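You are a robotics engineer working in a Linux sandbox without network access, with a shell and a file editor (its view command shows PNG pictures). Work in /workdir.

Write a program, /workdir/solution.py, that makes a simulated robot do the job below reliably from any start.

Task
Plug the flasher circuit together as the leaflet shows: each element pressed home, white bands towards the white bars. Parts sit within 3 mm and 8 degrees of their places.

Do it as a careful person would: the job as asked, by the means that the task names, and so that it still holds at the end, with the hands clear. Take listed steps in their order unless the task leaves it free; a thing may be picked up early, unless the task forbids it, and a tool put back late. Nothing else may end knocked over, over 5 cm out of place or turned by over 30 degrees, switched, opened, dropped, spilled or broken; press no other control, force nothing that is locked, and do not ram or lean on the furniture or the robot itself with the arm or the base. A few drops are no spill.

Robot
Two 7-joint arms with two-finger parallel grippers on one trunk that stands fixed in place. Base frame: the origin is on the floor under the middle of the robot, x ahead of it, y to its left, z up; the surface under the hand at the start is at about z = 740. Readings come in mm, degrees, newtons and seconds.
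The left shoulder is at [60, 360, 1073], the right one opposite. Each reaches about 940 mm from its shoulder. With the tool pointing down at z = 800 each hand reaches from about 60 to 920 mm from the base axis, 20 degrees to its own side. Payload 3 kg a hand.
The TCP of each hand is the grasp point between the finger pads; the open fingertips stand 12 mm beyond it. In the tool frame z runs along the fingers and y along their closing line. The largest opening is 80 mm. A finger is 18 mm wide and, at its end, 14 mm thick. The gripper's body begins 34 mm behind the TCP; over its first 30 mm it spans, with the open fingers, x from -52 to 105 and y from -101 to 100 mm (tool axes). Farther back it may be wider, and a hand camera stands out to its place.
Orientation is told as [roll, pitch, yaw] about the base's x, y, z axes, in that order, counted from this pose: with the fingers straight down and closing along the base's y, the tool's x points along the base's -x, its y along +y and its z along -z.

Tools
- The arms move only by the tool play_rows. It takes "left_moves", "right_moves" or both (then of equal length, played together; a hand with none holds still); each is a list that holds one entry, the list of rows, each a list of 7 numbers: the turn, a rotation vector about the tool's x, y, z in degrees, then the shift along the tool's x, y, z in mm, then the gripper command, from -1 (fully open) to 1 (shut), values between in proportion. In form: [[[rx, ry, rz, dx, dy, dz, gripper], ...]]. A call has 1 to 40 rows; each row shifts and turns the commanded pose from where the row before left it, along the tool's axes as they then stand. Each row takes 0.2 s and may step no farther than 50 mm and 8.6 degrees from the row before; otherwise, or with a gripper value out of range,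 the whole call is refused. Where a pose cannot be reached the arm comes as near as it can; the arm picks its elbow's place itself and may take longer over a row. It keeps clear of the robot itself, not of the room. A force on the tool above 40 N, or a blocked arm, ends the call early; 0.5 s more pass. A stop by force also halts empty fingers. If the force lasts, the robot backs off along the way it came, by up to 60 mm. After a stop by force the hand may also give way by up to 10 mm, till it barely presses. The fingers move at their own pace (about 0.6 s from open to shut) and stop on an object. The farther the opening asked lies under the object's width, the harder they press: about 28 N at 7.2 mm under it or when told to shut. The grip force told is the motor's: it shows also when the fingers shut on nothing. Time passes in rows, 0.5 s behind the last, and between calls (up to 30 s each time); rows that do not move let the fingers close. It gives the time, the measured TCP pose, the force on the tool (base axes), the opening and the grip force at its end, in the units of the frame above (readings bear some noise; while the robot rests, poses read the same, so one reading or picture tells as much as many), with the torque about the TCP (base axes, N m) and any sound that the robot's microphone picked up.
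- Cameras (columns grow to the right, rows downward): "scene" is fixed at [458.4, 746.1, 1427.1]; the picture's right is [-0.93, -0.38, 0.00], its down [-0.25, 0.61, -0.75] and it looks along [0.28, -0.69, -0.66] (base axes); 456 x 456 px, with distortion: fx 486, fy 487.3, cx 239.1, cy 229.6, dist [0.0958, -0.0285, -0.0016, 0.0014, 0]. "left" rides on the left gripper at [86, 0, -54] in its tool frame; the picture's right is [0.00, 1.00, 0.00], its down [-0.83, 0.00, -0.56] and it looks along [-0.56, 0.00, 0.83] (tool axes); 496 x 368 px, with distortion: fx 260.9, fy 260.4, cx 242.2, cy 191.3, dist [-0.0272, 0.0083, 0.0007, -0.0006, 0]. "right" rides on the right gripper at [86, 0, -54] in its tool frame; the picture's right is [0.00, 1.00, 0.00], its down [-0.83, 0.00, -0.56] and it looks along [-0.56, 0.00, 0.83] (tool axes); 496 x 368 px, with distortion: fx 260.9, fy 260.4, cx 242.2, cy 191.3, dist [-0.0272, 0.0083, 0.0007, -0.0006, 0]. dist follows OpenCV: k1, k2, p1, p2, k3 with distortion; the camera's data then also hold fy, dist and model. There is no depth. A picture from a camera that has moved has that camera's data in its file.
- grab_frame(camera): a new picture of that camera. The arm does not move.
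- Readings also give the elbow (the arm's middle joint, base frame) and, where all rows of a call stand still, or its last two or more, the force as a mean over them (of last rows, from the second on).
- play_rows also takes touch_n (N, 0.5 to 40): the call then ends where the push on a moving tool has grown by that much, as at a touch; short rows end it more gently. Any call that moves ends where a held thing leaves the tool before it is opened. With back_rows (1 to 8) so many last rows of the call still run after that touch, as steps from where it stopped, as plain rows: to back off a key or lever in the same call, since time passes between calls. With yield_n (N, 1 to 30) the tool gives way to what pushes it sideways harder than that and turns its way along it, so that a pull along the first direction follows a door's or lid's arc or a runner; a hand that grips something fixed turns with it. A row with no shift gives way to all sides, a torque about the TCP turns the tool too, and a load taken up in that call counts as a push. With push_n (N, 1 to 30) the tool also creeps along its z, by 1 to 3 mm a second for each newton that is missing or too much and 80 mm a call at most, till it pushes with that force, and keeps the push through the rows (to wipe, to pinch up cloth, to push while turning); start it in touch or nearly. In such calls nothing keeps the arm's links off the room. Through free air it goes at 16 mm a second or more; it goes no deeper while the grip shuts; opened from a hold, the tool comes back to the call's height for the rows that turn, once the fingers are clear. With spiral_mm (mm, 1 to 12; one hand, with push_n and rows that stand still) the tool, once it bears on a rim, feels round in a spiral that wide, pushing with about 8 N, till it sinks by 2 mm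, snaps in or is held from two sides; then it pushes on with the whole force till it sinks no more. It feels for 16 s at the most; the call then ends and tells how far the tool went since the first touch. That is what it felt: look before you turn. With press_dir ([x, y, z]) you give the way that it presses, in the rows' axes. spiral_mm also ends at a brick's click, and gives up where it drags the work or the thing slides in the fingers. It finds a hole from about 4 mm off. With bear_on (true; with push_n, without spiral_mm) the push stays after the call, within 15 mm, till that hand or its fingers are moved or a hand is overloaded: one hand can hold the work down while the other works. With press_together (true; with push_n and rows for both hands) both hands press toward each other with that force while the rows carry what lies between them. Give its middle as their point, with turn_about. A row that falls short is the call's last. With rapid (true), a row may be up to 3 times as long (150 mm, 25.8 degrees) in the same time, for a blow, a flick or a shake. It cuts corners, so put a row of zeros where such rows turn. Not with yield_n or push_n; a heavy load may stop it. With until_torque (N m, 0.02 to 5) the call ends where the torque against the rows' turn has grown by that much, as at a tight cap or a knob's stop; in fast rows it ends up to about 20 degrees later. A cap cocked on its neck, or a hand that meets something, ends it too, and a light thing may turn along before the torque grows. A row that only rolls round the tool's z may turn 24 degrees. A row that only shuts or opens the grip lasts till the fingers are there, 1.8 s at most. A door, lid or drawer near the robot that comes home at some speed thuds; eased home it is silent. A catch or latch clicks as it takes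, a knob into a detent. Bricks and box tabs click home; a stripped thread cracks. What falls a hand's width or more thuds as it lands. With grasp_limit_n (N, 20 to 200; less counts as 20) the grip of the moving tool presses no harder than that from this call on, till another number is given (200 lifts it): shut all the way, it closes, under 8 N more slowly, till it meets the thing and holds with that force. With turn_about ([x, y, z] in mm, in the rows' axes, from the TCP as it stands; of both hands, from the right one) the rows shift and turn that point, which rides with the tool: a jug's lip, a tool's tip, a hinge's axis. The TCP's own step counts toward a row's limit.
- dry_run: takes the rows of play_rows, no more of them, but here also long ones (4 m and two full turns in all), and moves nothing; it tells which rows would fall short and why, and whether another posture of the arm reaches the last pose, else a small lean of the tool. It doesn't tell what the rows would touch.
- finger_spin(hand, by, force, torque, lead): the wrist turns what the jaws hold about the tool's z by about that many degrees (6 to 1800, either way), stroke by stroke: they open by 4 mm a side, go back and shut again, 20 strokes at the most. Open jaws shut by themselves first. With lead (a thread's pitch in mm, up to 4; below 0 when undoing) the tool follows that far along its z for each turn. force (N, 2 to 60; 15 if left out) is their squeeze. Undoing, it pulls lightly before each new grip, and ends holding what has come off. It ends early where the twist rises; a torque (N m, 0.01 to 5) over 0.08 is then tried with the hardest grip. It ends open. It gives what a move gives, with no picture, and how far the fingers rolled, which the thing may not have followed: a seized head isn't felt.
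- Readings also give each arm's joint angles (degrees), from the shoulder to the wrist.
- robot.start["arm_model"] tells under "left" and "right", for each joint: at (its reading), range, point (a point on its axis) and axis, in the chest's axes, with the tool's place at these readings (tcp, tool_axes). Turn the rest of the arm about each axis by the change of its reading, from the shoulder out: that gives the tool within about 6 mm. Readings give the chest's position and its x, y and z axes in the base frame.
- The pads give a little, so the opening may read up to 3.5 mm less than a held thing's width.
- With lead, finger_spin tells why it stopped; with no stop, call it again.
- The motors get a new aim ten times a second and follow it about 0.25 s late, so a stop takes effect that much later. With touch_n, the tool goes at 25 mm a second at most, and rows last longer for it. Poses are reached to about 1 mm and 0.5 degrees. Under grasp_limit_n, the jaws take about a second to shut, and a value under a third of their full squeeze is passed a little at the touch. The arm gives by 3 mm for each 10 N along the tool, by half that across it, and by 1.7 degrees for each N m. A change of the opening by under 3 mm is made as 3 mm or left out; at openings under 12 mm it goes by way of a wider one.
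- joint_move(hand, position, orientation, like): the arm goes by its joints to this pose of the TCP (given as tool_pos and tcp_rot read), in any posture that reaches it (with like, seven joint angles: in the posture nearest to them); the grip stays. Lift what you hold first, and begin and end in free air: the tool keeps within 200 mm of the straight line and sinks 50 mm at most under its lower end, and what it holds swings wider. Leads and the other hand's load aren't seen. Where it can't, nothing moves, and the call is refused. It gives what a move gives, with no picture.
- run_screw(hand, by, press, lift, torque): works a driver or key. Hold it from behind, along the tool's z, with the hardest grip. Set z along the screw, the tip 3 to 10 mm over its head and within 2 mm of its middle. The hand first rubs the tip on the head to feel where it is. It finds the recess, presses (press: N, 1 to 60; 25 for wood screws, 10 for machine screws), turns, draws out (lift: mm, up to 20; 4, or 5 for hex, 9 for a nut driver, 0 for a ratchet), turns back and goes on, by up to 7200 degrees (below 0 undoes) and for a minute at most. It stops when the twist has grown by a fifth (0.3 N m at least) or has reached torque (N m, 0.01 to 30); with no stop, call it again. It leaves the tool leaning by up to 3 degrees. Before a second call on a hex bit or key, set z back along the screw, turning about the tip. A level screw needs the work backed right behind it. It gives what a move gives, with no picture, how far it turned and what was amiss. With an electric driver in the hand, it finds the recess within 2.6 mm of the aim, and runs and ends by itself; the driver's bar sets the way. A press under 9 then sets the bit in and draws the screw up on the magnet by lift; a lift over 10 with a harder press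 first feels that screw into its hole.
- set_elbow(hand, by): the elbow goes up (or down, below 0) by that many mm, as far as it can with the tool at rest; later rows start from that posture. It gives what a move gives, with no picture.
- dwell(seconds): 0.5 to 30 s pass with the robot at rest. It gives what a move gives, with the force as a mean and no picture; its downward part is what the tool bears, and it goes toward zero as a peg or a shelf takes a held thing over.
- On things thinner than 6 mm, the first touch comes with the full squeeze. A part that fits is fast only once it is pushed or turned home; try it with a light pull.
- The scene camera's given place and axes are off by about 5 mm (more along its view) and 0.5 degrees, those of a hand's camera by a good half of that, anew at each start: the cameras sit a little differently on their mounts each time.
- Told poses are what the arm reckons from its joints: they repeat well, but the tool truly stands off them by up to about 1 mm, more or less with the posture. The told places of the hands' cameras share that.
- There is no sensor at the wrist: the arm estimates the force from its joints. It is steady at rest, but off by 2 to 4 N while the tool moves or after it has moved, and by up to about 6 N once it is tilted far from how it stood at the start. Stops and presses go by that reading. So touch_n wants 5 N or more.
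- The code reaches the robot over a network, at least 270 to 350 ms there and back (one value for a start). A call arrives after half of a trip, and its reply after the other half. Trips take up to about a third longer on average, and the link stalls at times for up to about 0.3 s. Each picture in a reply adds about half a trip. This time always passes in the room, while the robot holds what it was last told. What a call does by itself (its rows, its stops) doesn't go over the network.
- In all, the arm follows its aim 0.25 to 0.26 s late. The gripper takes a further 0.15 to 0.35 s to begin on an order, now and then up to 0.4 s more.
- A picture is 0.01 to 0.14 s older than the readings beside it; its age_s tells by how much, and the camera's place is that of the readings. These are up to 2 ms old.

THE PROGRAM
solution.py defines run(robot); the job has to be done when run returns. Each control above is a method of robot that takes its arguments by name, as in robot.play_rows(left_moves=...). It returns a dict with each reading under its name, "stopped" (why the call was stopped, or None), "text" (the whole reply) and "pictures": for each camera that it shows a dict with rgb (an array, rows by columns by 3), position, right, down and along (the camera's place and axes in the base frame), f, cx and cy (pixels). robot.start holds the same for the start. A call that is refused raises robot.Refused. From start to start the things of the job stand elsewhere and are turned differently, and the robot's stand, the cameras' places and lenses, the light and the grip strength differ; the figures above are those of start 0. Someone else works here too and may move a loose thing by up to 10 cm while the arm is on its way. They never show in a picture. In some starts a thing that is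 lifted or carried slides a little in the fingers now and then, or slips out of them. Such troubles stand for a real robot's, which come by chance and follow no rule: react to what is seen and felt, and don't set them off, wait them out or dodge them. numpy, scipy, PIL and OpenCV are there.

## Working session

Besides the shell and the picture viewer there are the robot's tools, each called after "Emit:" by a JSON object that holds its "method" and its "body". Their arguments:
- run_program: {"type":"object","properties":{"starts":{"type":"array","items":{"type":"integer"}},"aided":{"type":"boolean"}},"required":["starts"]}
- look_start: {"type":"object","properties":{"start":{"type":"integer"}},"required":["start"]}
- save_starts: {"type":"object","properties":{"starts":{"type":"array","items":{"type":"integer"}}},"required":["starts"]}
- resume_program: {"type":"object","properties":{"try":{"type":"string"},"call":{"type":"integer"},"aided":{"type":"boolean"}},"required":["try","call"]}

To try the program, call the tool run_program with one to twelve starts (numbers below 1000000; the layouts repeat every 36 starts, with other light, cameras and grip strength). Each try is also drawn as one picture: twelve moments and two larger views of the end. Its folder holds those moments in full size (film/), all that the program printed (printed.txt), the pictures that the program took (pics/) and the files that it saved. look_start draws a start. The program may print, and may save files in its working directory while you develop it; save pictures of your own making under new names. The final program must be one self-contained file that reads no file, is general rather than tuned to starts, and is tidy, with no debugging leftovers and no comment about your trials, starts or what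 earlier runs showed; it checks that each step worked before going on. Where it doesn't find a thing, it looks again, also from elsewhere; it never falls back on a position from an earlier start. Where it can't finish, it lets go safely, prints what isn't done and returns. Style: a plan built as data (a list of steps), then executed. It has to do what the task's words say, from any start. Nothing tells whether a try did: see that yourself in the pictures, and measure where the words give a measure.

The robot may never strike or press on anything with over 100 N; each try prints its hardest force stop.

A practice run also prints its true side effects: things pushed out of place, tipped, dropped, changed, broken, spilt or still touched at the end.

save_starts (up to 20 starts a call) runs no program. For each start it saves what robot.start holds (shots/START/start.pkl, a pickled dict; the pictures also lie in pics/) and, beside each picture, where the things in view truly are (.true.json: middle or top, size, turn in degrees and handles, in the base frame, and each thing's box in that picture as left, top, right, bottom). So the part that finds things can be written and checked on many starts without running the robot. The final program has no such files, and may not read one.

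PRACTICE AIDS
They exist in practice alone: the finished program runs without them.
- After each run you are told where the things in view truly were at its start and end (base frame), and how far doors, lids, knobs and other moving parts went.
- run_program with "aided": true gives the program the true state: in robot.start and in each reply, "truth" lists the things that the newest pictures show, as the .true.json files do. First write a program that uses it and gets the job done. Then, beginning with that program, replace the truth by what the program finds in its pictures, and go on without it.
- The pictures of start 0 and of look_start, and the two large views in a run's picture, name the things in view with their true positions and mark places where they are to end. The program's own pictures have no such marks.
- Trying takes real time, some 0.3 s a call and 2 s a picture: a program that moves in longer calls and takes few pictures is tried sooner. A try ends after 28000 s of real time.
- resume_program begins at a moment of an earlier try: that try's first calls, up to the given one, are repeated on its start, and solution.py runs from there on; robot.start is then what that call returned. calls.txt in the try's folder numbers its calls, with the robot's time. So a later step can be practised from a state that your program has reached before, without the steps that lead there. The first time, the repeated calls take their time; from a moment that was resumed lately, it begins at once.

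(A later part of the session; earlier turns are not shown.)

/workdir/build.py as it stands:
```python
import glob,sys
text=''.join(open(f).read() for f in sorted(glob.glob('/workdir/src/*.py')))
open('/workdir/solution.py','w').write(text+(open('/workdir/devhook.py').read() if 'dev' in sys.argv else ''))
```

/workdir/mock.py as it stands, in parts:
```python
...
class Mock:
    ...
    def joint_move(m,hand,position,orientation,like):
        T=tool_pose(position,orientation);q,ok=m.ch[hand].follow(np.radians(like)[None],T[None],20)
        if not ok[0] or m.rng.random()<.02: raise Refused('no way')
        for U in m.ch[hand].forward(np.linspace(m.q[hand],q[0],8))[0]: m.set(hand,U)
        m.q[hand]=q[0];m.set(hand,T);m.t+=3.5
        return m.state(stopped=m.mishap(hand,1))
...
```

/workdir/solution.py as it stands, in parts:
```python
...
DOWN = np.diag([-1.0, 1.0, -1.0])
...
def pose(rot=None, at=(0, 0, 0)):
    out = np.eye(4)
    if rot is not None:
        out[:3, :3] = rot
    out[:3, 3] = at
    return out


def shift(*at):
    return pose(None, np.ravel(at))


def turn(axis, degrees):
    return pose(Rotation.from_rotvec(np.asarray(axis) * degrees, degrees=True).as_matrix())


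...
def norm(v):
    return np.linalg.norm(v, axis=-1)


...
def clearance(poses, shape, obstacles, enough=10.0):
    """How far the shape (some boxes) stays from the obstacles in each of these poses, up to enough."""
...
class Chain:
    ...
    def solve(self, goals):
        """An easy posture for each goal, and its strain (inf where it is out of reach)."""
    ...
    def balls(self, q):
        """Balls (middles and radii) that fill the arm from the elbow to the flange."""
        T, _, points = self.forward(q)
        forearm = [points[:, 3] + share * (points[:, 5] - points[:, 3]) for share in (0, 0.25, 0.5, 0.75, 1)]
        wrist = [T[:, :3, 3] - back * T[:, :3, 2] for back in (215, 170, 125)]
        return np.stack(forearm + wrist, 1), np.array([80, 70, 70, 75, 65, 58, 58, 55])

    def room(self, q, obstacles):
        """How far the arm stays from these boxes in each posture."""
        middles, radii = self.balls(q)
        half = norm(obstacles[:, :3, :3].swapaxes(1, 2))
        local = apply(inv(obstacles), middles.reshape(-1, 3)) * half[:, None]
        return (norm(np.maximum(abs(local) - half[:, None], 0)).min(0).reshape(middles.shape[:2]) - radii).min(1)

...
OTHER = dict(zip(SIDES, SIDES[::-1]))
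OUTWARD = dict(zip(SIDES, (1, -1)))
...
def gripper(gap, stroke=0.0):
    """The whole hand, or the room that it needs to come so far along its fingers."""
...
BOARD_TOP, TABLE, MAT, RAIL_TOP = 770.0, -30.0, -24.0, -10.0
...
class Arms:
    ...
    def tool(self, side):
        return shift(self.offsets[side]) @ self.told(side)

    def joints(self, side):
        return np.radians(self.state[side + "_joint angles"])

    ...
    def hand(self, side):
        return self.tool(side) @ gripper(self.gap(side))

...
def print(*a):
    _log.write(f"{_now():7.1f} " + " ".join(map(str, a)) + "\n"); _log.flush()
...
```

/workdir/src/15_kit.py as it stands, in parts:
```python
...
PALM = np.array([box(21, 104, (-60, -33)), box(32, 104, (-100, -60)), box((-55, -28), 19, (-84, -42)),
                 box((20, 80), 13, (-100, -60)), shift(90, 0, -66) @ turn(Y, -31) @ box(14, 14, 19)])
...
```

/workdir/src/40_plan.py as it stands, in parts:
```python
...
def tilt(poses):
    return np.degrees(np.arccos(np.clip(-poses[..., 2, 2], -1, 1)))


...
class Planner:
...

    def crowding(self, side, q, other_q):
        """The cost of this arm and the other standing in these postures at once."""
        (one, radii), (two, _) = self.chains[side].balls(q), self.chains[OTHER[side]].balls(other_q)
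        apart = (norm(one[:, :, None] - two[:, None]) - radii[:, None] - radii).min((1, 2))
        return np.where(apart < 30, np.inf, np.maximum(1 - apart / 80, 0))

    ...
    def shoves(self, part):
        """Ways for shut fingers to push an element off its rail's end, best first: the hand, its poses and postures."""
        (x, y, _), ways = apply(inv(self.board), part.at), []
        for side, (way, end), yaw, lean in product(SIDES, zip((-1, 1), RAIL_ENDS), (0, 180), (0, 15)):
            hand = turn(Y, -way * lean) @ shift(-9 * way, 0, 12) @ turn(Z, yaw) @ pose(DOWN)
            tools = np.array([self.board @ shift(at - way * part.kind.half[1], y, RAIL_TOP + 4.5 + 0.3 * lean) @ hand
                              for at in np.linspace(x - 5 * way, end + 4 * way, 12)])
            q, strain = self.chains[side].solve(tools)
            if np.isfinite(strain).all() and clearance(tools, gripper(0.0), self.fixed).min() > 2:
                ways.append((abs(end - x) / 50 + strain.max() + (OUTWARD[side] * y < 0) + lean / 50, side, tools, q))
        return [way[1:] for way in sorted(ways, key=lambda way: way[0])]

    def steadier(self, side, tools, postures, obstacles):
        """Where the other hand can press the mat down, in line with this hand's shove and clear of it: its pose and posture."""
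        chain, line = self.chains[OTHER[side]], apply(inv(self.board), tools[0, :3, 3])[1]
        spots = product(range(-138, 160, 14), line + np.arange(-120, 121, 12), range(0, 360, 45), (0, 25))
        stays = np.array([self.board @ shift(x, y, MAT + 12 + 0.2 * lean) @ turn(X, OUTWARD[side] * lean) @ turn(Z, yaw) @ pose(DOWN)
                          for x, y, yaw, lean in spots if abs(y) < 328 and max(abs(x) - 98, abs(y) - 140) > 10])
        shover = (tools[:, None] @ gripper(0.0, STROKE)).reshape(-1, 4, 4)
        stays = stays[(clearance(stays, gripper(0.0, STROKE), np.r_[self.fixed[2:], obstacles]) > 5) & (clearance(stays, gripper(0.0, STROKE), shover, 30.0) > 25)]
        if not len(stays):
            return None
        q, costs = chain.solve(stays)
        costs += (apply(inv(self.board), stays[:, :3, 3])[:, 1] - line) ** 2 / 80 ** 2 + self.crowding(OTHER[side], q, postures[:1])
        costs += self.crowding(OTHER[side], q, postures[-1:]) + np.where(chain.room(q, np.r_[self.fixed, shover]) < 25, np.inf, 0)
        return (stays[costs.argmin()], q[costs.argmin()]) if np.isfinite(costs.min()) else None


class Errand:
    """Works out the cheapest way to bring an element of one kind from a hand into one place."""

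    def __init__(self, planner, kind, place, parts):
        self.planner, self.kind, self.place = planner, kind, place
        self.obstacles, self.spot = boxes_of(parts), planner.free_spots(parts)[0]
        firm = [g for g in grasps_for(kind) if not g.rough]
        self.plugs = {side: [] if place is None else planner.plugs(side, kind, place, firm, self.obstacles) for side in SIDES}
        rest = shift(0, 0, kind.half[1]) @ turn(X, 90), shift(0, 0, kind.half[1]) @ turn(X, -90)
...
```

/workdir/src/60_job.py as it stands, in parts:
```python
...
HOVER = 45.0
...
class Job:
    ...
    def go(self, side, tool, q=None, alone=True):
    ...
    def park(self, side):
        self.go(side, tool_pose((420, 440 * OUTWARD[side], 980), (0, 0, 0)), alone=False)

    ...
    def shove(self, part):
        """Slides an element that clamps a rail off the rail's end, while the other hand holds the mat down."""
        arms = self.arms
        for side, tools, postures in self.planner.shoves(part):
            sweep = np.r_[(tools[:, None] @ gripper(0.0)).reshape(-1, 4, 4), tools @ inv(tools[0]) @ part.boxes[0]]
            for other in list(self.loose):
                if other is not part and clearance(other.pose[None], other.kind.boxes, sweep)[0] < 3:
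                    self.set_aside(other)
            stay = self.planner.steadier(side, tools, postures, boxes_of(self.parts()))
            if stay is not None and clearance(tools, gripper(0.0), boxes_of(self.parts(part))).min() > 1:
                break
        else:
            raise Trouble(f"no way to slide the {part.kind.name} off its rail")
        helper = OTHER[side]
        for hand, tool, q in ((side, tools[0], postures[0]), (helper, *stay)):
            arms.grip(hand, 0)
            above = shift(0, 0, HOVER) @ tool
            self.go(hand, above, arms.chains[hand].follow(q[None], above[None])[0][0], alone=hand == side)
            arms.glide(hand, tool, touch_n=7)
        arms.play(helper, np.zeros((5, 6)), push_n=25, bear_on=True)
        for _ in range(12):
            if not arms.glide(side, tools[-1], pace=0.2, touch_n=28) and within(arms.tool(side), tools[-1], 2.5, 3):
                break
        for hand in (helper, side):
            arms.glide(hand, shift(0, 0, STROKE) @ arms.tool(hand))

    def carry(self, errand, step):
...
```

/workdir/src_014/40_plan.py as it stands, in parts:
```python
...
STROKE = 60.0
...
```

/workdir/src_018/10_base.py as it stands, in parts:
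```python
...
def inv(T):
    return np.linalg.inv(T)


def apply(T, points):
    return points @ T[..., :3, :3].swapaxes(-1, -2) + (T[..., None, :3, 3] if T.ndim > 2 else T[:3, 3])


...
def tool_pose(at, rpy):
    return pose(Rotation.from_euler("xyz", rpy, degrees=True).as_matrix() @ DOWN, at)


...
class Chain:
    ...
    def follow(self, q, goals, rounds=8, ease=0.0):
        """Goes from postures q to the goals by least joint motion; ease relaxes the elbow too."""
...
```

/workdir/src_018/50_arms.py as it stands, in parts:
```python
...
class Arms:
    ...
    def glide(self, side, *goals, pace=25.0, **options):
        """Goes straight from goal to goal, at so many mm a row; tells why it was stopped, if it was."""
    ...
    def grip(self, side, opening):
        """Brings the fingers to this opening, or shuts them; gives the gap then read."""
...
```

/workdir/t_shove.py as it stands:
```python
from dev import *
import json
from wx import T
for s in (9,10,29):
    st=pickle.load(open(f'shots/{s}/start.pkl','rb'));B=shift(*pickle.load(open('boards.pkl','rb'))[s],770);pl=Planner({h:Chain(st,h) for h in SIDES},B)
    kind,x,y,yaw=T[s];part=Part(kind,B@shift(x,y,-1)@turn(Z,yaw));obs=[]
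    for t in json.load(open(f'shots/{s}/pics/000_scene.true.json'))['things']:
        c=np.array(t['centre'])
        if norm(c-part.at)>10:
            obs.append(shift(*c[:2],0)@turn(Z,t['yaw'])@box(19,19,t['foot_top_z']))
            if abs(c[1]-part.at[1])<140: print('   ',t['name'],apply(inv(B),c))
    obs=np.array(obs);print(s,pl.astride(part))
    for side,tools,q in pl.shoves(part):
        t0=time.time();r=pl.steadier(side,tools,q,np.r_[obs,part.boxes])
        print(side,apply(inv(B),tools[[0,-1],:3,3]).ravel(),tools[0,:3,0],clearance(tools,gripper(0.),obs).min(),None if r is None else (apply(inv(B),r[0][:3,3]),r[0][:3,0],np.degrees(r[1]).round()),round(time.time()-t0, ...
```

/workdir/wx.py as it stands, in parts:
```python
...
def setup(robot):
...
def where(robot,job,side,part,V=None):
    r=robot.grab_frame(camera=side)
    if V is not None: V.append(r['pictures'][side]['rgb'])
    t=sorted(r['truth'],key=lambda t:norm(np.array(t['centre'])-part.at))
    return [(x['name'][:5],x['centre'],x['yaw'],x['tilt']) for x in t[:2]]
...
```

Emit:
{"method": "run_program", "body": {"starts": [9,10,29]}}

```text
start 9: the program ran to its end; ended at 174 s after 97 calls; force stops 0; side effects: none; picture: runs/026_start9/film.png
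truly, at the start (base frame, mm): supply block middle [622.0, 191.0, 764.0], turned -3.0 degrees; fuse element middle [626.0, -275.0, 766.0], turned 90.0 degrees; key element middle [507.0, 119.0, 755.0], turned -144.0 degrees; diode element middle [594.0, -423.0, 749.0], turned 0.0 degrees; small resistor element middle [514.0, 22.0, 755.0], turned 162.0 degrees; small resistor element middle [680.0, -242.0, 755.0], turned 93.0 degrees; large resistor element middle [779.0, 80.0, 755.0], turned 135.0 degrees; large resistor element middle [638.0, -321.0, 755.0], turned -89.0 degrees; red lamp element middle [458.0, -385.0, 749.0], turned -59.0 degrees; green lamp element middle [626.0, 125.0, 768.0], turned -90.0 degrees; capacitor element middle [715.0, 200.0, 768.0], turned 89.0 degrees; capacitor element middle [753.0, -244.0, 755.0], turned 85.0 degrees; transistor element middle [787.0, -400.0, 755.0], turned -83.0 degrees; transistor element middle [792.0, -163.0, 755.0], turned 84.0 degrees; link plug middle [682.0, 236.0, 752.0], turned -81.0 degrees; link plug middle [428.0, -214.0, 746.0], turned 137.0 degrees
truly, at the end (base frame, mm): supply block middle [622.0, 191.0, 764.0], turned -3.0 degrees; fuse element middle [626.0, -275.0, 766.0], turned 90.0 degrees; key element middle [507.0, 119.0, 755.0], turned -144.0 degrees; diode element middle [594.0, -423.0, 749.0], turned 0.0 degrees; small resistor element middle [514.0, 22.0, 755.0], turned 162.0 degrees; small resistor element middle [680.0, -242.0, 755.0], turned 93.0 degrees; large resistor element middle [779.0, 80.0, 755.0], turned 135.0 degrees; large resistor element middle [638.0, -321.0, 755.0], turned -89.0 degrees; red lamp element middle [458.0, -385.0, 749.0], turned -59.0 degrees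; green lamp element middle [626.0, 125.0, 768.0], turned -90.0 degrees; capacitor element middle [715.0, 200.0, 768.0], turned 89.0 degrees; capacitor element middle [753.0, -244.0, 755.0], turned 85.0 degrees; transistor element middle [787.0, -400.0, 755.0], turned -83.0 degrees; transistor element middle [792.0, -163.0, 755.0], turned 84.0 degrees; link plug middle [682.0, 236.0, 752.0], turned -81.0 degrees; link plug middle [428.0, -214.0, 746.0], turned 137.0 degrees
=

start 10: the program ran to its end; ended at 195 s after 108 calls; force stops 0; side effects: none; picture: runs/026_start10/film.png
truly, at the start (base frame, mm): supply block middle [702.0, 213.0, 760.0], turned -65.0 degrees; fuse element middle [708.0, -225.0, 766.0], turned -179.0 degrees; key element middle [522.0, -56.0, 755.0], turned -79.0 degrees; diode element middle [652.0, -272.0, 755.0], turned 6.0 degrees; small resistor element middle [480.0, 271.0, 752.0], turned -180.0 degrees; small resistor element middle [789.0, -147.0, 755.0], turned -146.0 degrees; large resistor element middle [793.0, 170.0, 765.0], turned -133.0 degrees; large resistor element middle [738.0, -360.0, 755.0], turned -107.0 degrees; red lamp element middle [583.0, -189.0, 755.0], turned -139.0 degrees; green lamp element middle [698.0, 147.0, 755.0], turned -5.0 degrees; capacitor element middle [598.0, 214.0, 755.0], turned 12.0 degrees; capacitor element middle [768.0, -225.0, 767.0], turned 0.0 degrees; transistor element middle [832.0, -348.0, 753.0], turned 0.0 degrees; transistor element middle [788.0, 117.0, 755.0], turned -99.0 degrees; link plug middle [806.0, 302.0, 752.0], turned -64.0 degrees; link plug middle [472.0, -155.0, 746.0], turned 179.0 degrees
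truly, at the end (base frame, mm): supply block middle [702.0, 213.0, 760.0], turned -65.0 degrees; fuse element middle [708.0, -225.0, 766.0], turned -180.0 degrees; key element middle [522.0, -56.0, 755.0], turned -79.0 degrees; diode element middle [652.0, -272.0, 755.0], turned 6.0 degrees; small resistor element middle [480.0, 271.0, 752.0], turned -180.0 degrees; small resistor element middle [789.0, -147.0, 755.0], turned -147.0 degrees; large resistor element middle [793.0, 170.0, 765.0], turned -133.0 degrees; large resistor element middle [738.0, -360.0, 755.0], turned -107.0 degrees; red lamp element middle [583.0, -189.0, 755.0], turned -141.0 degrees; green lamp element middle [698.0, 147.0, 755.0], turned -4.0 degrees; capacitor element middle [598.0, 214.0, 755.0], turned 12.0 degrees; capacitor element middle [441.0, 62.0, 749.0], turned 151.0 degrees; transistor element middle [832.0, -348.0, 753.0], turned 0.0 degrees; transistor element middle [788.0, 117.0, 755.0], turned -101.0 degrees; link plug middle [806.0, 302.0, 752.0], turned -64.0 degrees; link plug middle [472.0, -155.0, 746.0], turned 179.0 degrees
=

start 29: the program ran to its end; ended at 155 s after 93 calls; force stops 0; side effects: none; picture: runs/026_start29/film.png
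truly, at the start (base frame, mm): supply block middle [887.0, 283.0, 759.0], turned -107.0 degrees; fuse element middle [676.0, -175.0, 766.0], turned 90.0 degrees; key element middle [551.0, 252.0, 755.0], turned 34.0 degrees; diode element middle [831.0, -295.0, 755.0], turned -100.0 degrees; small resistor element middle [464.0, 10.0, 749.0], turned -25.0 degrees; small resistor element middle [781.0, -175.0, 765.0], turned -1.0 degrees; large resistor element middle [835.0, 182.0, 755.0], turned 97.0 degrees; large resistor element middle [740.0, -305.0, 755.0], turned -95.0 degrees; red lamp element middle [487.0, -233.0, 749.0], turned 13.0 degrees; green lamp element middle [676.0, 225.0, 768.0], turned -90.0 degrees; capacitor element middle [674.0, 266.0, 755.0], turned -150.0 degrees; capacitor element middle [833.0, 73.0, 755.0], turned -89.0 degrees; transistor element middle [690.0, -318.0, 754.0], turned -90.0 degrees; transistor element middle [794.0, 255.0, 755.0], turned -100.0 degrees; link plug middle [853.0, 338.0, 752.0], turned -7.0 degrees; link plug middle [543.0, -21.0, 750.0], turned 23.0 degrees
truly, at the end (base frame, mm): supply block middle [887.0, 283.0, 759.0], turned -107.0 degrees; fuse element middle [676.0, -175.0, 766.0], turned 90.0 degrees; diode element middle [831.0, -295.0, 755.0], turned -100.0 degrees; small resistor element middle [781.0, -175.0, 765.0], turned -1.0 degrees; large resistor element middle [835.0, 182.0, 755.0], turned 97.0 degrees; large resistor element middle [740.0, -305.0, 755.0], turned -95.0 degrees; red lamp element middle [487.0, -233.0, 749.0], turned 13.0 degrees; green lamp element middle [676.0, 225.0, 768.0], turned -90.0 degrees; capacitor element middle [674.0, 266.0, 755.0], turned -150.0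 degrees; capacitor element middle [833.0, 73.0, 755.0], turned -89.0 degrees; transistor element middle [690.0, -318.0, 754.0], turned -90.0 degrees; transistor element middle [794.0, 255.0, 755.0], turned -100.0 degrees; link plug middle [853.0, 338.0, 752.0], turned -7.0 degrees; folded club t-shirt middle [665.0, 487.0, 771.0], turned -89.0 degrees; orange club t-shirt middle [700.0, -471.0, 779.0], its own corners (two of the hem, then the upper outer ends) [[724.0, -512.0, 745.0], [687.0, -472.0, 745.0], [727.0, -360.0, 745.0], [732.0, -440.0, 745.0]], the middle of its top edge [719.0, -448.0, 811.0], 16% lying open; folded club t-shirt middle [673.0, 492.0, 750.0], turned -91.0 degrees
=
```

```bash
cd /workdir; for s in 9 10 29; do echo == $s; grep -v search runs/026_start$s/log.txt | cut -c1-300; tail -n 22 runs/026_start$s/calls.txt | tr '\n' ';'; done
```

```text
== 9
   88.5 board [650.1 -75.2 770.1] -0.1 {'left': array([-0.2, -0.2, -0.1]), 'right': array([0.2, 0.2, 0.1])}
   88.5     examine
  117.2       fit fuse v[29, 30, 31] [ -24.2 -200.    -0.4] s0.59 m0.36
  117.2     examine
  134.0       fit link v[32, 33, 34] [-217.8 -134.3  -24.1] s0.61 m0.79
  134.0     comb
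  134.0   capacitor: slide it off its rail
  141.1       shut left 0.0
  150.9       shut right 0.0
  155.3       swing False None
  155.3       swing False None
  155.3       swing False None
  155.3       swing False None
  160.9       swing False None
  160.9       swing False None
  160.9       swing False None
  160.9       swing False None
  163.2       swing False None
  163.2       swing False None
  163.2       swing False None
  163.2       swing False None
  163.2 Step free_the_rails failed: no clear way for the right arm
  173.8 Not done: link at (80, -45), link at (-78, -45), yellow resistor at (48, 25), yellow resistor at (48, -115), orange resistor at (48, -22), orange resistor at (48, -68), capacitor at (-22, -10), capacitor at (-22, -80), transistor at (-54, 25), transistor at (-54, -115), red lamp at (2, 25), 
  173.8 END wall 200 cpu 25
64 117.6 s grab_frame;65 126.2 s joint_move;66 126.6 s grab_frame;67 129.1 s joint_move;68 129.4 s grab_frame;69 134.0 s joint_move;70 134.4 s grab_frame;71 141.1 s play_rows;72 143.3 s joint_move;73 146.2 s joint_move;74 148.9 s play_rows;75 150.9 s play_rows;76 153.3 s joint_move;77 155.3 s joint_move;78 157.4 s joint_move;79 159.4 s joint_move;80 160.9 s joint_move;81 163.2 s joint_move;82 166.5 s play_rows;83 168.0 s play_rows;84 170.9 s joint_move;85 173.8 s joint_move;== 10
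   88.0 board [650.1 -24.9 769.9] -0.07 {'left': array([ 0.1,  0.1, -0. ]), 'right': array([-0.1, -0.1,  0.1])}
   88.0     comb
   88.0   fuse: slide it off its rail
   88.0   capacitor, right hand: pick, pass, lay
   88.0     pick [ 118.6 -200.1   -0.9] up[-0.  0.  1.] (1, 0, -1, 0) w18.0 open28 rough=False cost0.1 tilt1
  107.9       refit/pick capacitor v[29] d[ 0.1 -0.4  0.3 -0.7  0.4  0.9] s0.98 m0.01
  113.6       shut right 17.2
  115.5     pass (0, 240, 1, 0)
  127.4       refit/check_hold capacitor v[30, 31] d[ 0.6  0.   0.1  0.3 -1.7 -0. ] s0.84 m0.48
  134.7       shut left 35.3
  141.5     lay [-210.2   84.7  -20.2] up[0. 1. 0.]
  150.1       refit/lay capacitor v[32] d[ 0.  -0.8  1.2 -0.   1.7 -0.4] s1.38 m0.24
  157.2       shut right 0.0
  168.6       shut left 0.0
  174.1       swing False None
  174.1       swing False None
  174.1       swing False None
  174.1       swing False None
  179.8       swing False None
  179.8       swing False None
  179.8       swing False None
  179.8       swing False None
  184.2       swing False None
  184.2       swing False None
  184.2       swing False None
  184.2       swing False None
  184.2 Step free_the_rails failed: no clear way for the left arm
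  194.7 Not done: link at (80, -45), link at (-78, -45), yellow resistor at (48, 25), yellow resistor at (48, -115), orange resistor at (48, -22), orange resistor at (48, -68), capacitor at (-22, -10), capacitor at (-22, -80), transistor at (-54, 25), transistor at (-54, -115), red lamp at (2, 25), 
  194.7 END wall 231 cpu 24
75 141.5 s joint_move;76 144.0 s joint_move;77 147.0 s play_rows;78 148.5 s play_rows;79 150.1 s play_rows;80 150.4 s grab_frame;81 157.2 s play_rows;82 161.3 s joint_move;83 164.2 s joint_move;84 166.9 s play_rows;85 168.6 s play_rows;86 171.7 s joint_move;87 174.1 s joint_move;88 176.2 s joint_move;89 178.2 s joint_move;90 179.8 s joint_move;91 181.9 s joint_move;92 184.2 s joint_move;93 186.7 s play_rows;94 188.2 s play_rows;95 191.9 s joint_move;96 194.7 s joint_move;== 29
   84.4 board [700.2  24.9 769.9] -0.04 {'left': array([ 0.1, -0.3, -0.1]), 'right': array([-0.1,  0.3,  0.1])}
   84.4     examine
  112.4       fit supply v[29, 30, 31] [190.1 257.5  -5.1] s0.85 m0.20
  112.4     comb
  112.4   yellow resistor: slide it off its rail
  120.7       shut right 0.0
  132.5       shut left 0.0
  137.4       swing False None
  137.4       swing False None
  137.4       swing False None
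  137.4       swing False None
  144.1       swing False None
  144.1       swing False None
  144.1       swing False None
  144.1       swing False None
  146.5       swing False None
  146.5       swing False None
  146.5       swing False None
  146.5       swing False None
  146.5 Step free_the_rails failed: no clear way for the left arm
  155.2 Not done: link at (80, -45), link at (-78, -45), yellow resistor at (48, 25), yellow resistor at (48, -115), orange resistor at (48, -22), orange resistor at (48, -68), capacitor at (-22, -10), capacitor at (-22, -80), transistor at (-54, 25), transistor at (-54, -115), red lamp at (2, 25), 
  155.2 END wall 178 cpu 22
60 103.8 s joint_move;61 104.2 s grab_frame;62 107.0 s joint_move;63 107.3 s grab_frame;64 110.7 s joint_move;65 112.4 s joint_move;66 112.7 s grab_frame;67 120.7 s play_rows;68 125.2 s joint_move;69 128.1 s joint_move;70 130.7 s play_rows;71 132.5 s play_rows;72 135.6 s joint_move;73 137.4 s joint_move;74 140.0 s joint_move;75 142.6 s joint_move;76 144.1 s joint_move;77 146.5 s joint_move;78 148.4 s play_rows;79 150.0 s play_rows;80 152.4 s joint_move;81 155.2 s joint_move;
```

```bash
cd /workdir; cat > exp6.py <<'EOF'
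from wx import *
def run(robot):
    s,job,arms,part,W=setup(robot);V=[]
    side=W['side'];other=OTHER[side];ch=arms.chains[other];home=arms.tool(other),arms.joints(other)
    print(arms.tool(side)[:3,3],np.degrees(arms.joints(side)),robot.start[side+'_elbow']);one,radii=arms.chains[side].balls(arms.joints(side)[None]);print(one[0].round())
    def jm(goal,q):
        rpy=Rotation.from_matrix(goal[:3,:3]@DOWN).as_euler('xyz',degrees=True)
        try:
            arms.state=robot.joint_move(hand=other,position=goal[:3,3].tolist(),orientation=rpy.tolist(),like=np.degrees(q).tolist());return 'ok '+str(np.degrees(arms.joints(other)-q).round())
        except robot.Refused as e: return str(e)[:330]
    for y,yaw,lean in ((60,90,25),(110,90,25),(160,90,25),(160,90,0),(160,270,35),(205,90,25),(205,90,35),(251,45,25),(251,90,35)):
        T=job.board@shift(-138,y,MAT+17+45)@turn(X,OUTWARD[side]*lean)@turn(Z,yaw)@pose(DOWN)
        q,st=ch.solve(T);two,_=ch.balls(q);ap=(norm(one[:,:,None]-two[:,None])-radii[:,None]-radii).min()
        hh=clearance(T[None],gripper(0.),arms.hand(side),200.)[0]
        print(y,yaw,lean,st,'apart',ap.round(),'hands',hh.round(),'armhand',arms.chains[side].room(arms.joints(side)[None],T@gripper(0.)).round(),ch.room(q,arms.hand(side)).round(),jm(T,q[0]) if np.isfinite(st[0]) else '')
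EOF
printf 'import sys;sys.path.insert(0,"/workdir")\nfrom exp6 import run\n' > solution.py
```

```text
(no output)
```

Emit:
{"method": "resume_program", "body": {"try": "026_start9", "call": 75}}

```text
start 9: the program ran to its end; ended at 169 s after 9 calls; force stops 0; side effects: none; picture: runs/027_start9/film.png
truly, at the start (base frame, mm): supply block middle [622.0, 191.0, 764.0], turned -3.0 degrees; fuse element middle [626.0, -275.0, 766.0], turned 90.0 degrees; key element middle [507.0, 119.0, 755.0], turned -144.0 degrees; diode element middle [594.0, -423.0, 749.0], turned 0.0 degrees; small resistor element middle [514.0, 22.0, 755.0], turned 162.0 degrees; small resistor element middle [680.0, -242.0, 755.0], turned 93.0 degrees; large resistor element middle [779.0, 80.0, 755.0], turned 135.0 degrees; large resistor element middle [638.0, -321.0, 755.0], turned -89.0 degrees; red lamp element middle [458.0, -385.0, 749.0], turned -59.0 degrees; green lamp element middle [626.0, 125.0, 768.0], turned -90.0 degrees; capacitor element middle [715.0, 200.0, 768.0], turned 89.0 degrees; capacitor element middle [753.0, -244.0, 755.0], turned 85.0 degrees; transistor element middle [787.0, -400.0, 755.0], turned -83.0 degrees; transistor element middle [792.0, -163.0, 755.0], turned 84.0 degrees; link plug middle [682.0, 236.0, 752.0], turned -81.0 degrees; link plug middle [428.0, -214.0, 746.0], turned 137.0 degrees
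truly, at the end (base frame, mm): supply block middle [622.0, 191.0, 764.0], turned -3.0 degrees; fuse element middle [626.0, -275.0, 766.0], turned 90.0 degrees; key element middle [507.0, 119.0, 755.0], turned -144.0 degrees; diode element middle [594.0, -423.0, 749.0], turned 0.0 degrees; small resistor element middle [514.0, 22.0, 755.0], turned 162.0 degrees; small resistor element middle [680.0, -242.0, 755.0], turned 93.0 degrees; large resistor element middle [779.0, 80.0, 755.0], turned 135.0 degrees; large resistor element middle [638.0, -321.0, 755.0], turned -89.0 degrees; red lamp element middle [458.0, -385.0, 749.0], turned -59.0 degrees; green lamp element middle [626.0, 125.0, 768.0], turned -90.0 degrees; capacitor element middle [715.0, 200.0, 768.0], turned 89.0 degrees; capacitor element middle [753.0, -244.0, 755.0], turned 85.0 degrees; transistor element middle [787.0, -400.0, 755.0], turned -83.0 degrees; transistor element middle [792.0, -163.0, 755.0], turned 84.0 degrees; link plug middle [682.0, 236.0, 752.0], turned -81.0 degrees; link plug middle [428.0, -214.0, 746.0], turned 137.0 degrees
[692.57 200.17 776.77] [ 14.2  42.7   0.  102.   -0.3  35.2  14.5] [327.1, 292.9, 1249.0]
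[[ 326.  293. 1249.]
 [ 397.  275. 1183.]
 [ 467.  257. 1116.]
 [ 537.  239. 1050.]
 [ 607.  222.  984.]
 [ 692.  200.  992.]
 [ 692.  200.  947.]
 [ 692.  200.  902.]]
60 90 25 [0.] apart 191.0 hands 106.0 armhand [171.] [171.] ok [-1.  0.  1.  0. -1. -0.  1.]
110 90 25 [0.] apart 145.0 hands 56.0 armhand [125.] [137.] ok [ 1. -0. -1. -0.  1.  1. -0.]
160 90 25 [0.] apart 101.0 hands 44.0 armhand [82.] [112.] ok [ 1. -0. -1. -0.  1.  1. -0.]
160 90 0 [0.] apart 26.0 hands 44.0 armhand [58.] [91.] it found no way there; nothing moved
160 270 35 [0.] apart 120.0 hands 44.0 armhand [64.] [118.] ok [ 0.  0. -0. -0.  0.  0. -0.]
205 90 25 [0.] apart 64.0 hands 44.0 armhand [49.] [91.] ok [-1.  0.  1.  0. -0. -0.  0.]
205 90 35 [0.01] apart 82.0 hands 44.0 armhand [57.] [101.] ok [ 1. -0. -1. -0.  1.  1. -1.]
251 45 25 [0.] apart 29.0 hands 16.0 armhand [44.] [61.] it found no way there; nothing moved
251 90 35 [0.01] apart 48.0 hands 12.0 armhand [31.] [67.] it found no way there; nothing moved
```

```bash
cd /workdir; python - <<'EOF'
def sub(f,a,b,n=1):
    t=open(f).read();assert t.count(a)>=1,(f,a);open(f,'w').write(t.replace(a,b) if n==0 else t.replace(a,b,n))
P='src/40_plan.py';J='src/60_job.py'
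sub(P,'''    def crowding(self, side, q, other_q):''','''    def crowding(self, side, q, other_q, least=30):''')
sub(P,'np.where(apart < 30, np.inf, np.maximum(1 - apart / 80, 0))','np.where(apart < least, np.inf, np.maximum(1 - apart / (least + 50), 0))')
a=open(P).read();i=a.index('    def steadier');j=a.index('class Errand')
a=a[:i]+'''    def steadier(self, side, tools, q, obstacles):
        """Where the other hand can press the mat down, in line with this hand's shove and clear of it, or None."""
        chain, line = self.chains[OTHER[side]], apply(inv(self.board), tools[0, :3, 3])[1]
        spots = product(range(-138, 0, 14), line + np.arange(-120, 121, 12), range(0, 360, 45), (20, 35))
        stays = np.array([self.board @ shift(x, y, MAT + 3) @ turn(X, OUTWARD[side] * lean) @ shift(0, 0, 12) @ turn(Z, yaw) @ pose(DOWN)
                          for x, y, yaw, lean in spots if abs(y) < 328])
        hand, shover = gripper(0.0, STROKE), (tools[:, None] @ gripper(0.0, STROKE)).reshape(-1, 4, 4)
        for solids, least in ((self.fixed[2:], 6), (obstacles, 6), (shover, 30)):
            stays = stays[clearance(stays, hand, solids, least + 1.0) > least]
        stays = stays[clearance(stays, PALM, self.fixed[:2]) > 6]
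        if not len(stays):
            return None
        ready, costs = chain.solve(stays @ shift(0, 0, -STROKE))
        costs += (apply(inv(self.board), stays[:, :3, 3])[:, 1] - line) ** 2 / 80 ** 2 + self.crowding(OTHER[side], ready, q[None], 70)
        costs[~chain.follow(ready, stays)[1]] = np.inf
        return stays[costs.argmin()] if np.isfinite(costs.min()) else None


'''+a[j:]
open(P,'w').write(a)
sub(P,'''best first: the hand, its poses and postures."""''','''best first: the hand, its poses, its first posture."""''')
sub(P,'lean / 50, side, tools, q))','lean / 50, side, tools, q[0]))')
sub(J,'for side, tools, postures in self.planner.shoves(part):','for side, tools, q in self.planner.shoves(part):')
sub(J,'self.planner.steadier(side, tools, postures, ','self.planner.steadier(side, tools, q, ')
sub(J,'''        for hand, tool, q in ((side, tools[0], postures[0]), (helper, *stay)):
            arms.grip(hand, 0)
            above = shift(0, 0, HOVER) @ tool
            self.go(hand, above, arms.chains[hand].follow(q[None], above[None])[0][0], alone=hand == side)
            arms.glide(hand, tool, touch_n=7)
''','''        for hand, tool in ((side, tools[0]), (helper, stay)):
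            arms.grip(hand, 0)
            self.go(hand, tool @ shift(0, 0, -STROKE), alone=hand == side)
            arms.glide(hand, tool, touch_n=7)
''')
sub(J,'''            arms.glide(hand, shift(0, 0, STROKE) @ arms.tool(hand))
''','''            arms.glide(hand, arms.tool(hand) @ shift(0, 0, -STROKE))
            self.go(hand, tool_pose((420, 440 * OUTWARD[hand], 980), (0, 0, 0)), alone=False)
'''.replace("            self.go(hand, tool_pose((420, 440 * OUTWARD[hand], 980), (0, 0, 0)), alone=False)\n","            self.park(hand)\n"))
sub('t_shove.py','(apply(inv(B),r[0][:3,3]),r[0][:3,0],np.degrees(r[1]).round())','(apply(inv(B),r[:3,3]),r[:3,0],tilt(r))')
EOF
export OMP_NUM_THREADS=1; python t_shove.py | grep -v "^    "
```

```text
9 True
left [ 42.  275.    6.5 139.5 275.    6.5] [-1.  0.  0.] 6.49999999999941 (array([-124.  ,  150.9 ,   -9.72]), array([-0.71,  0.66,  0.24]), np.float64(20.00000000000001)) 0.2
left [ 42.  275.    6.5 139.5 275.    6.5] [ 1. -0.  0.] 6.49999999999941 (array([-124.  ,  150.9 ,   -9.72]), array([-0.71,  0.66,  0.24]), np.float64(20.00000000000001)) 0.2
left [ 39.2  275.     8.26 136.7  275.     8.26] [-0.97  0.   -0.26] 6.341257188153559 None 0.2
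left [ 39.2  275.     8.26 136.7  275.     8.26] [ 0.97 -0.    0.26] 6.341257188153559 None 0.1
left [  88.   275.     6.5 -112.5  275.     6.5] [-1.  0.  0.] -18.499999999998202 None 0.2
left [  88.   275.     6.5 -112.5  275.     6.5] [ 1. -0.  0.] -18.499999999998202 None 0.2
left [  90.8   275.      8.26 -109.7   275.      8.26] [-0.97  0.    0.26] -18.658742811844284 None 0.2
left [  90.8   275.      8.26 -109.7   275.      8.26] [ 0.97 -0.   -0.26] -18.658742811844284 None 0.2
10 True
right [  35.  -200.     6.5  139.5 -200.     6.5] [-1.  0.  0.] -18.99999999999747 (array([-138.  ,  -87.9 ,   -9.72]), array([ 0.  ,  0.94, -0.34]), np.float64(20.00000000000001)) 0.2
right [  32.2  -200.      8.26  136.7  -200.      8.26] [ 0.97 -0.    0.26] -18.99999999999747 None 0.2
right [  32.2  -200.      8.26  136.7  -200.      8.26] [-0.97  0.   -0.26] -18.99999999999747 None 0.2
right [  81.  -200.     6.5 -112.5 -200.     6.5] [ 1. -0.  0.] 0.5000000000001847 None 0.2
right [  81.  -200.     6.5 -112.5 -200.     6.5] [-1.  0.  0.] 0.5000000000001847 None 0.3
right [  83.8  -200.      8.26 -109.7  -200.      8.26] [ 0.97 -0.   -0.26] 0.34125718815480965 None 0.2
right [  83.8  -200.      8.26 -109.7  -200.      8.26] [-0.97  0.    0.26] 0.34125718815480965 None 0.3
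29 True
right [  55.2  -200.      8.26  136.7  -200.      8.26] [-0.97  0.   -0.26] 10.0 (array([-138.  ,  -87.9 ,   -9.72]), array([ 0.  ,  0.94, -0.34]), np.float64(20.00000000000001)) 0.2
right [  55.2  -200.      8.26  136.7  -200.      8.26] [ 0.97 -0.    0.26] 10.0 (array([-138.  ,  -87.9 ,   -9.72]), array([ 0.  ,  0.94, -0.34]), np.float64(20.00000000000001)) 0.2
right [ 104.  -200.     6.5 -112.5 -200.     6.5] [-1.  0.  0.] -18.227270702020455 None 0.2
right [ 104.  -200.     6.5 -112.5 -200.     6.5] [ 1. -0.  0.] -18.227270702020455 None 0.2
```

```bash
cd /workdir; python - <<'EOF'
def sub(f,a,b,n=1):
    t=open(f).read();assert t.count(a)>=1,(f,a);open(f,'w').write(t.replace(a,b) if n==0 else t.replace(a,b,n))
P='src/40_plan.py';J='src/60_job.py'
sub(P,'''        spots = product(range(-138, 0, 14), line + np.arange(-120, 121, 12), range(0, 360, 45), (20, 35))
        stays = np.array([self.board @ shift(x, y, MAT + 3) @ turn(X, OUTWARD[side] * lean) @ shift(0, 0, 12) @ turn(Z, yaw) @ pose(DOWN)
                          for x, y, yaw, lean in spots if abs(y) < 328])
''','''        spots = [shift(x, y, MAT + 3) for x in range(-138, -80, 14) for y in line + np.arange(-180, 100, 12) if abs(y) < 328]
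        hands = [turn(X, OUTWARD[side] * lean) @ turn(Y, -back) @ shift(0, 0, 12) @ turn(Z, yaw) @ pose(DOWN)
                 for lean, back, yaw in product((15, 30), (0, 20), range(0, 360, 45))]
        stays = (self.board @ np.array(spots)[:, None] @ np.array(hands)).reshape(-1, 4, 4)
''')
sub(P,"self.crowding(OTHER[side], ready, q[None], 70)","self.crowding(OTHER[side], ready, q[None], 65)")
EOF
export OMP_NUM_THREADS=1; python t_shove.py | grep -v "^    " | cut -c1-200
```

```text
9 True
left [ 42.  275.    6.5 139.5 275.    6.5] [-1.  0.  0.] 6.49999999999941 (array([-128.1 ,  152.08,  -10.11]), array([-0.  , -0.97, -0.26]), np.float64(24.8142169045923)) 0.1
left [ 42.  275.    6.5 139.5 275.    6.5] [ 1. -0.  0.] 6.49999999999941 (array([-128.1 ,  152.08,  -10.11]), array([-0.  , -0.97, -0.26]), np.float64(24.8142169045923)) 0.1
left [ 39.2  275.     8.26 136.7  275.     8.26] [-0.97  0.   -0.26] 6.341257188153559 (array([-128.1 ,  152.08,  -10.11]), array([-0.  , -0.97, -0.26]), np.float64(24.8142169045923)) 0.1
left [ 39.2  275.     8.26 136.7  275.     8.26] [ 0.97 -0.    0.26] 6.341257188153559 (array([-128.1 ,  152.08,  -10.11]), array([-0.  , -0.97, -0.26]), np.float64(24.8142169045923)) 0.1
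left [  88.   275.     6.5 -112.5  275.     6.5] [-1.  0.  0.] -18.499999999998202 None 0.2
left [  88.   275.     6.5 -112.5  275.     6.5] [ 1. -0.  0.] -18.499999999998202 None 0.1
left [  90.8   275.      8.26 -109.7   275.      8.26] [-0.97  0.    0.26] -18.658742811844284 None 0.1
left [  90.8   275.      8.26 -109.7   275.      8.26] [ 0.97 -0.   -0.26] -18.658742811844284 None 0.1
10 True
right [  35.  -200.     6.5  139.5 -200.     6.5] [-1.  0.  0.] -18.99999999999747 (array([-138.  , -158.  ,  -10.61]), array([-0.  , -0.87,  0.5 ]), np.float64(29.999999999999993)) 0.1
right [  32.2  -200.      8.26  136.7  -200.      8.26] [ 0.97 -0.    0.26] -18.99999999999747 (array([-128.1 , -113.08,  -10.11]), array([-0.66,  0.62, -0.42]), np.float64(24.8142169045923)) 0.1
right [  32.2  -200.      8.26  136.7  -200.      8.26] [-0.97  0.   -0.26] -18.99999999999747 (array([-128.1 , -113.08,  -10.11]), array([-0.66,  0.62, -0.42]), np.float64(24.8142169045923)) 0.2
right [  81.  -200.     6.5 -112.5 -200.     6.5] [ 1. -0.  0.] 0.5000000000001847 None 0.2
right [  81.  -200.     6.5 -112.5 -200.     6.5] [-1.  0.  0.] 0.5000000000001847 None 0.2
right [  83.8  -200.      8.26 -109.7  -200.      8.26] [ 0.97 -0.   -0.26] 0.34125718815480965 None 0.2
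right [  83.8  -200.      8.26 -109.7  -200.      8.26] [-0.97  0.    0.26] 0.34125718815480965 None 0.2
29 True
right [  55.2  -200.      8.26  136.7  -200.      8.26] [-0.97  0.   -0.26] 10.0 (array([-142.1 , -125.08,  -10.11]), array([-0.66,  0.62, -0.42]), np.float64(24.8142169045923)) 0.2
right [  55.2  -200.      8.26  136.7  -200.      8.26] [ 0.97 -0.    0.26] 10.0 (array([-142.1 , -125.08,  -10.11]), array([-0.66,  0.62, -0.42]), np.float64(24.8142169045923)) 0.2
right [ 104.  -200.     6.5 -112.5 -200.     6.5] [-1.  0.  0.] -18.227270702020455 None 0.2
right [ 104.  -200.     6.5 -112.5 -200.     6.5] [ 1. -0.  0.] -18.227270702020455 None 0.2
```

```bash
cd /workdir; sed -i 's|push_n=25, bear_on=True)|push_n=25, press_dir=(-stay[2, :3]).tolist(), bear_on=True)|' src/60_job.py; python build.py dev; echo 'PLAN[:] = PLAN[:4]' >> solution.py
```

```text
(no output)
```

Emit:
{"method": "run_program", "body": {"starts": [9,10,29]}}

```text
start 9: the program ran to its end; ended at 1006 s after 364 calls; force stops 1, the hardest at 40 N; side effects: none; picture: runs/028_start9/film.png
truly, at the start (base frame, mm): supply block middle [622.0, 191.0, 764.0], turned -3.0 degrees; fuse element middle [626.0, -275.0, 766.0], turned 90.0 degrees; key element middle [507.0, 119.0, 755.0], turned -144.0 degrees; diode element middle [594.0, -423.0, 749.0], turned 0.0 degrees; small resistor element middle [514.0, 22.0, 755.0], turned 162.0 degrees; small resistor element middle [680.0, -242.0, 755.0], turned 93.0 degrees; large resistor element middle [779.0, 80.0, 755.0], turned 135.0 degrees; large resistor element middle [638.0, -321.0, 755.0], turned -89.0 degrees; red lamp element middle [458.0, -385.0, 749.0], turned -59.0 degrees; green lamp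 element middle [626.0, 125.0, 768.0], turned -90.0 degrees; capacitor element middle [715.0, 200.0, 768.0], turned 89.0 degrees; capacitor element middle [753.0, -244.0, 755.0], turned 85.0 degrees; transistor element middle [787.0, -400.0, 755.0], turned -83.0 degrees; transistor element middle [792.0, -163.0, 755.0], turned 84.0 degrees; link plug middle [682.0, 236.0, 752.0], turned -81.0 degrees; link plug middle [428.0, -214.0, 746.0], turned 137.0 degrees
truly, at the end (base frame, mm): supply block middle [639.0, 193.0, 764.0], turned -5.0 degrees; fuse element middle [632.0, -271.0, 766.0], turned 89.0 degrees; key element middle [522.0, 124.0, 755.0], turned -146.0 degrees; diode element middle [594.0, -423.0, 749.0], turned 0.0 degrees; small resistor element middle [527.0, 27.0, 755.0], turned 159.0 degrees; small resistor element middle [687.0, -240.0, 755.0], turned 92.0 degrees; large resistor element middle [794.0, 80.0, 755.0], turned 133.0 degrees; large resistor element middle [643.0, -318.0, 755.0], turned -90.0 degrees; red lamp element middle [458.0, -385.0, 749.0], turned -59.0 degrees; green lamp element middle [642.0, 128.0, 768.0], turned -91.0 degrees; capacitor element middle [806.0, 200.0, 768.0], turned 89.0 degrees; capacitor element middle [760.0, -243.0, 755.0], turned 83.0 degrees; transistor element middle [789.0, -400.0, 755.0], turned -85.0 degrees; transistor element middle [801.0, -164.0, 755.0], turned 82.0 degrees; link plug middle [701.0, 238.0, 752.0], turned -82.0 degrees; link plug middle [428.0, -214.0, 746.0], turned 137.0 degrees
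=

start 10: the program ran to its end; ended at 1030 s after 376 calls; force stops 3, the hardest at 41 N; side effects: none; picture: runs/028_start10/film.png
truly, at the start (base frame, mm): supply block middle [702.0, 213.0, 760.0], turned -65.0 degrees; fuse element middle [708.0, -225.0, 766.0], turned -179.0 degrees; key element middle [522.0, -56.0, 755.0], turned -79.0 degrees; diode element middle [652.0, -272.0, 755.0], turned 6.0 degrees; small resistor element middle [480.0, 271.0, 752.0], turned -180.0 degrees; small resistor element middle [789.0, -147.0, 755.0], turned -146.0 degrees; large resistor element middle [793.0, 170.0, 765.0], turned -133.0 degrees; large resistor element middle [738.0, -360.0, 755.0], turned -107.0 degrees; red lamp element middle [583.0, -189.0, 755.0], turned -139.0 degrees; green lamp element middle [698.0, 147.0, 755.0], turned -5.0 degrees; capacitor element middle [598.0, 214.0, 755.0], turned 12.0 degrees; capacitor element middle [768.0, -225.0, 767.0], turned 0.0 degrees; transistor element middle [832.0, -348.0, 753.0], turned 0.0 degrees; transistor element middle [788.0, 117.0, 755.0], turned -99.0 degrees; link plug middle [806.0, 302.0, 752.0], turned -64.0 degrees; link plug middle [472.0, -155.0, 746.0], turned 179.0 degrees
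truly, at the end (base frame, mm): supply block middle [709.0, 214.0, 758.0], turned -65.0 degrees; fuse element middle [801.0, -224.0, 766.0], turned -179.0 degrees; key element middle [535.0, -61.0, 755.0], turned -78.0 degrees; diode element middle [669.0, -274.0, 755.0], turned 7.0 degrees; small resistor element middle [485.0, 268.0, 751.0], turned -178.0 degrees; large resistor element middle [801.0, 170.0, 765.0], turned -132.0 degrees; large resistor element middle [758.0, -360.0, 755.0], turned -106.0 degrees; red lamp element middle [599.0, -193.0, 755.0], turned -139.0 degrees; green lamp element middle [706.0, 145.0, 755.0], turned -3.0 degrees; capacitor element middle [606.0, 211.0, 755.0], turned 14.0 degrees; capacitor element middle [441.0, 61.0, 749.0], turned 152.0 degrees; transistor element middle [849.0, -348.0, 753.0], turned 1.0 degrees; transistor element middle [798.0, 117.0, 755.0], turned -99.0 degrees; link plug middle [812.0, 303.0, 752.0], turned -63.0 degrees; link plug middle [472.0, -155.0, 746.0], turned 179.0 degrees; folded club t-shirt middle [614.0, 437.0, 771.0], turned -89.0 degrees
=

start 29: the program ran to its end; ended at 381 s after 158 calls; force stops 5, the hardest at 40 N; side effects: none; picture: runs/028_start29/film.png
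truly, at the start (base frame, mm): supply block middle [887.0, 283.0, 759.0], turned -107.0 degrees; fuse element middle [676.0, -175.0, 766.0], turned 90.0 degrees; key element middle [551.0, 252.0, 755.0], turned 34.0 degrees; diode element middle [831.0, -295.0, 755.0], turned -100.0 degrees; small resistor element middle [464.0, 10.0, 749.0], turned -25.0 degrees; small resistor element middle [781.0, -175.0, 765.0], turned -1.0 degrees; large resistor element middle [835.0, 182.0, 755.0], turned 97.0 degrees; large resistor element middle [740.0, -305.0, 755.0], turned -95.0 degrees; red lamp element middle [487.0, -233.0, 749.0], turned 13.0 degrees; green lamp element middle [676.0, 225.0, 768.0], turned -90.0 degrees; capacitor element middle [674.0, 266.0, 755.0], turned -150.0 degrees; capacitor element middle [833.0, 73.0, 755.0], turned -89.0 degrees; transistor element middle [690.0, -318.0, 754.0], turned -90.0 degrees; transistor element middle [794.0, 255.0, 755.0], turned -100.0 degrees; link plug middle [853.0, 338.0, 752.0], turned -7.0 degrees; link plug middle [543.0, -21.0, 750.0], turned 23.0 degrees
truly, at the end (base frame, mm): supply block middle [887.0, 283.0, 759.0], turned -107.0 degrees; fuse element middle [712.0, -178.0, 766.0], turned 93.0 degrees; key element middle [565.0, 240.0, 755.0], turned 38.0 degrees; diode element middle [870.0, -290.0, 755.0], turned -98.0 degrees; small resistor element middle [464.0, 10.0, 749.0], turned -25.0 degrees; small resistor element middle [857.0, -169.0, 765.0], turned 3.0 degrees; large resistor element middle [854.0, 192.0, 755.0], turned 106.0 degrees; large resistor element middle [779.0, -305.0, 755.0], turned -88.0 degrees; red lamp element middle [487.0, -233.0, 749.0], turned 13.0 degrees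; green lamp element middle [692.0, 222.0, 768.0], turned -86.0 degrees; capacitor element middle [687.0, 264.0, 755.0], turned -146.0 degrees; capacitor element middle [857.0, 79.0, 755.0], turned -85.0 degrees; transistor element middle [718.0, -329.0, 753.0], turned -87.0 degrees; transistor element middle [807.0, 261.0, 755.0], turned -108.0 degrees; link plug middle [860.0, 349.0, 752.0], turned -3.0 degrees; link plug middle [552.0, -25.0, 746.0], turned 17.0 degrees
=
```

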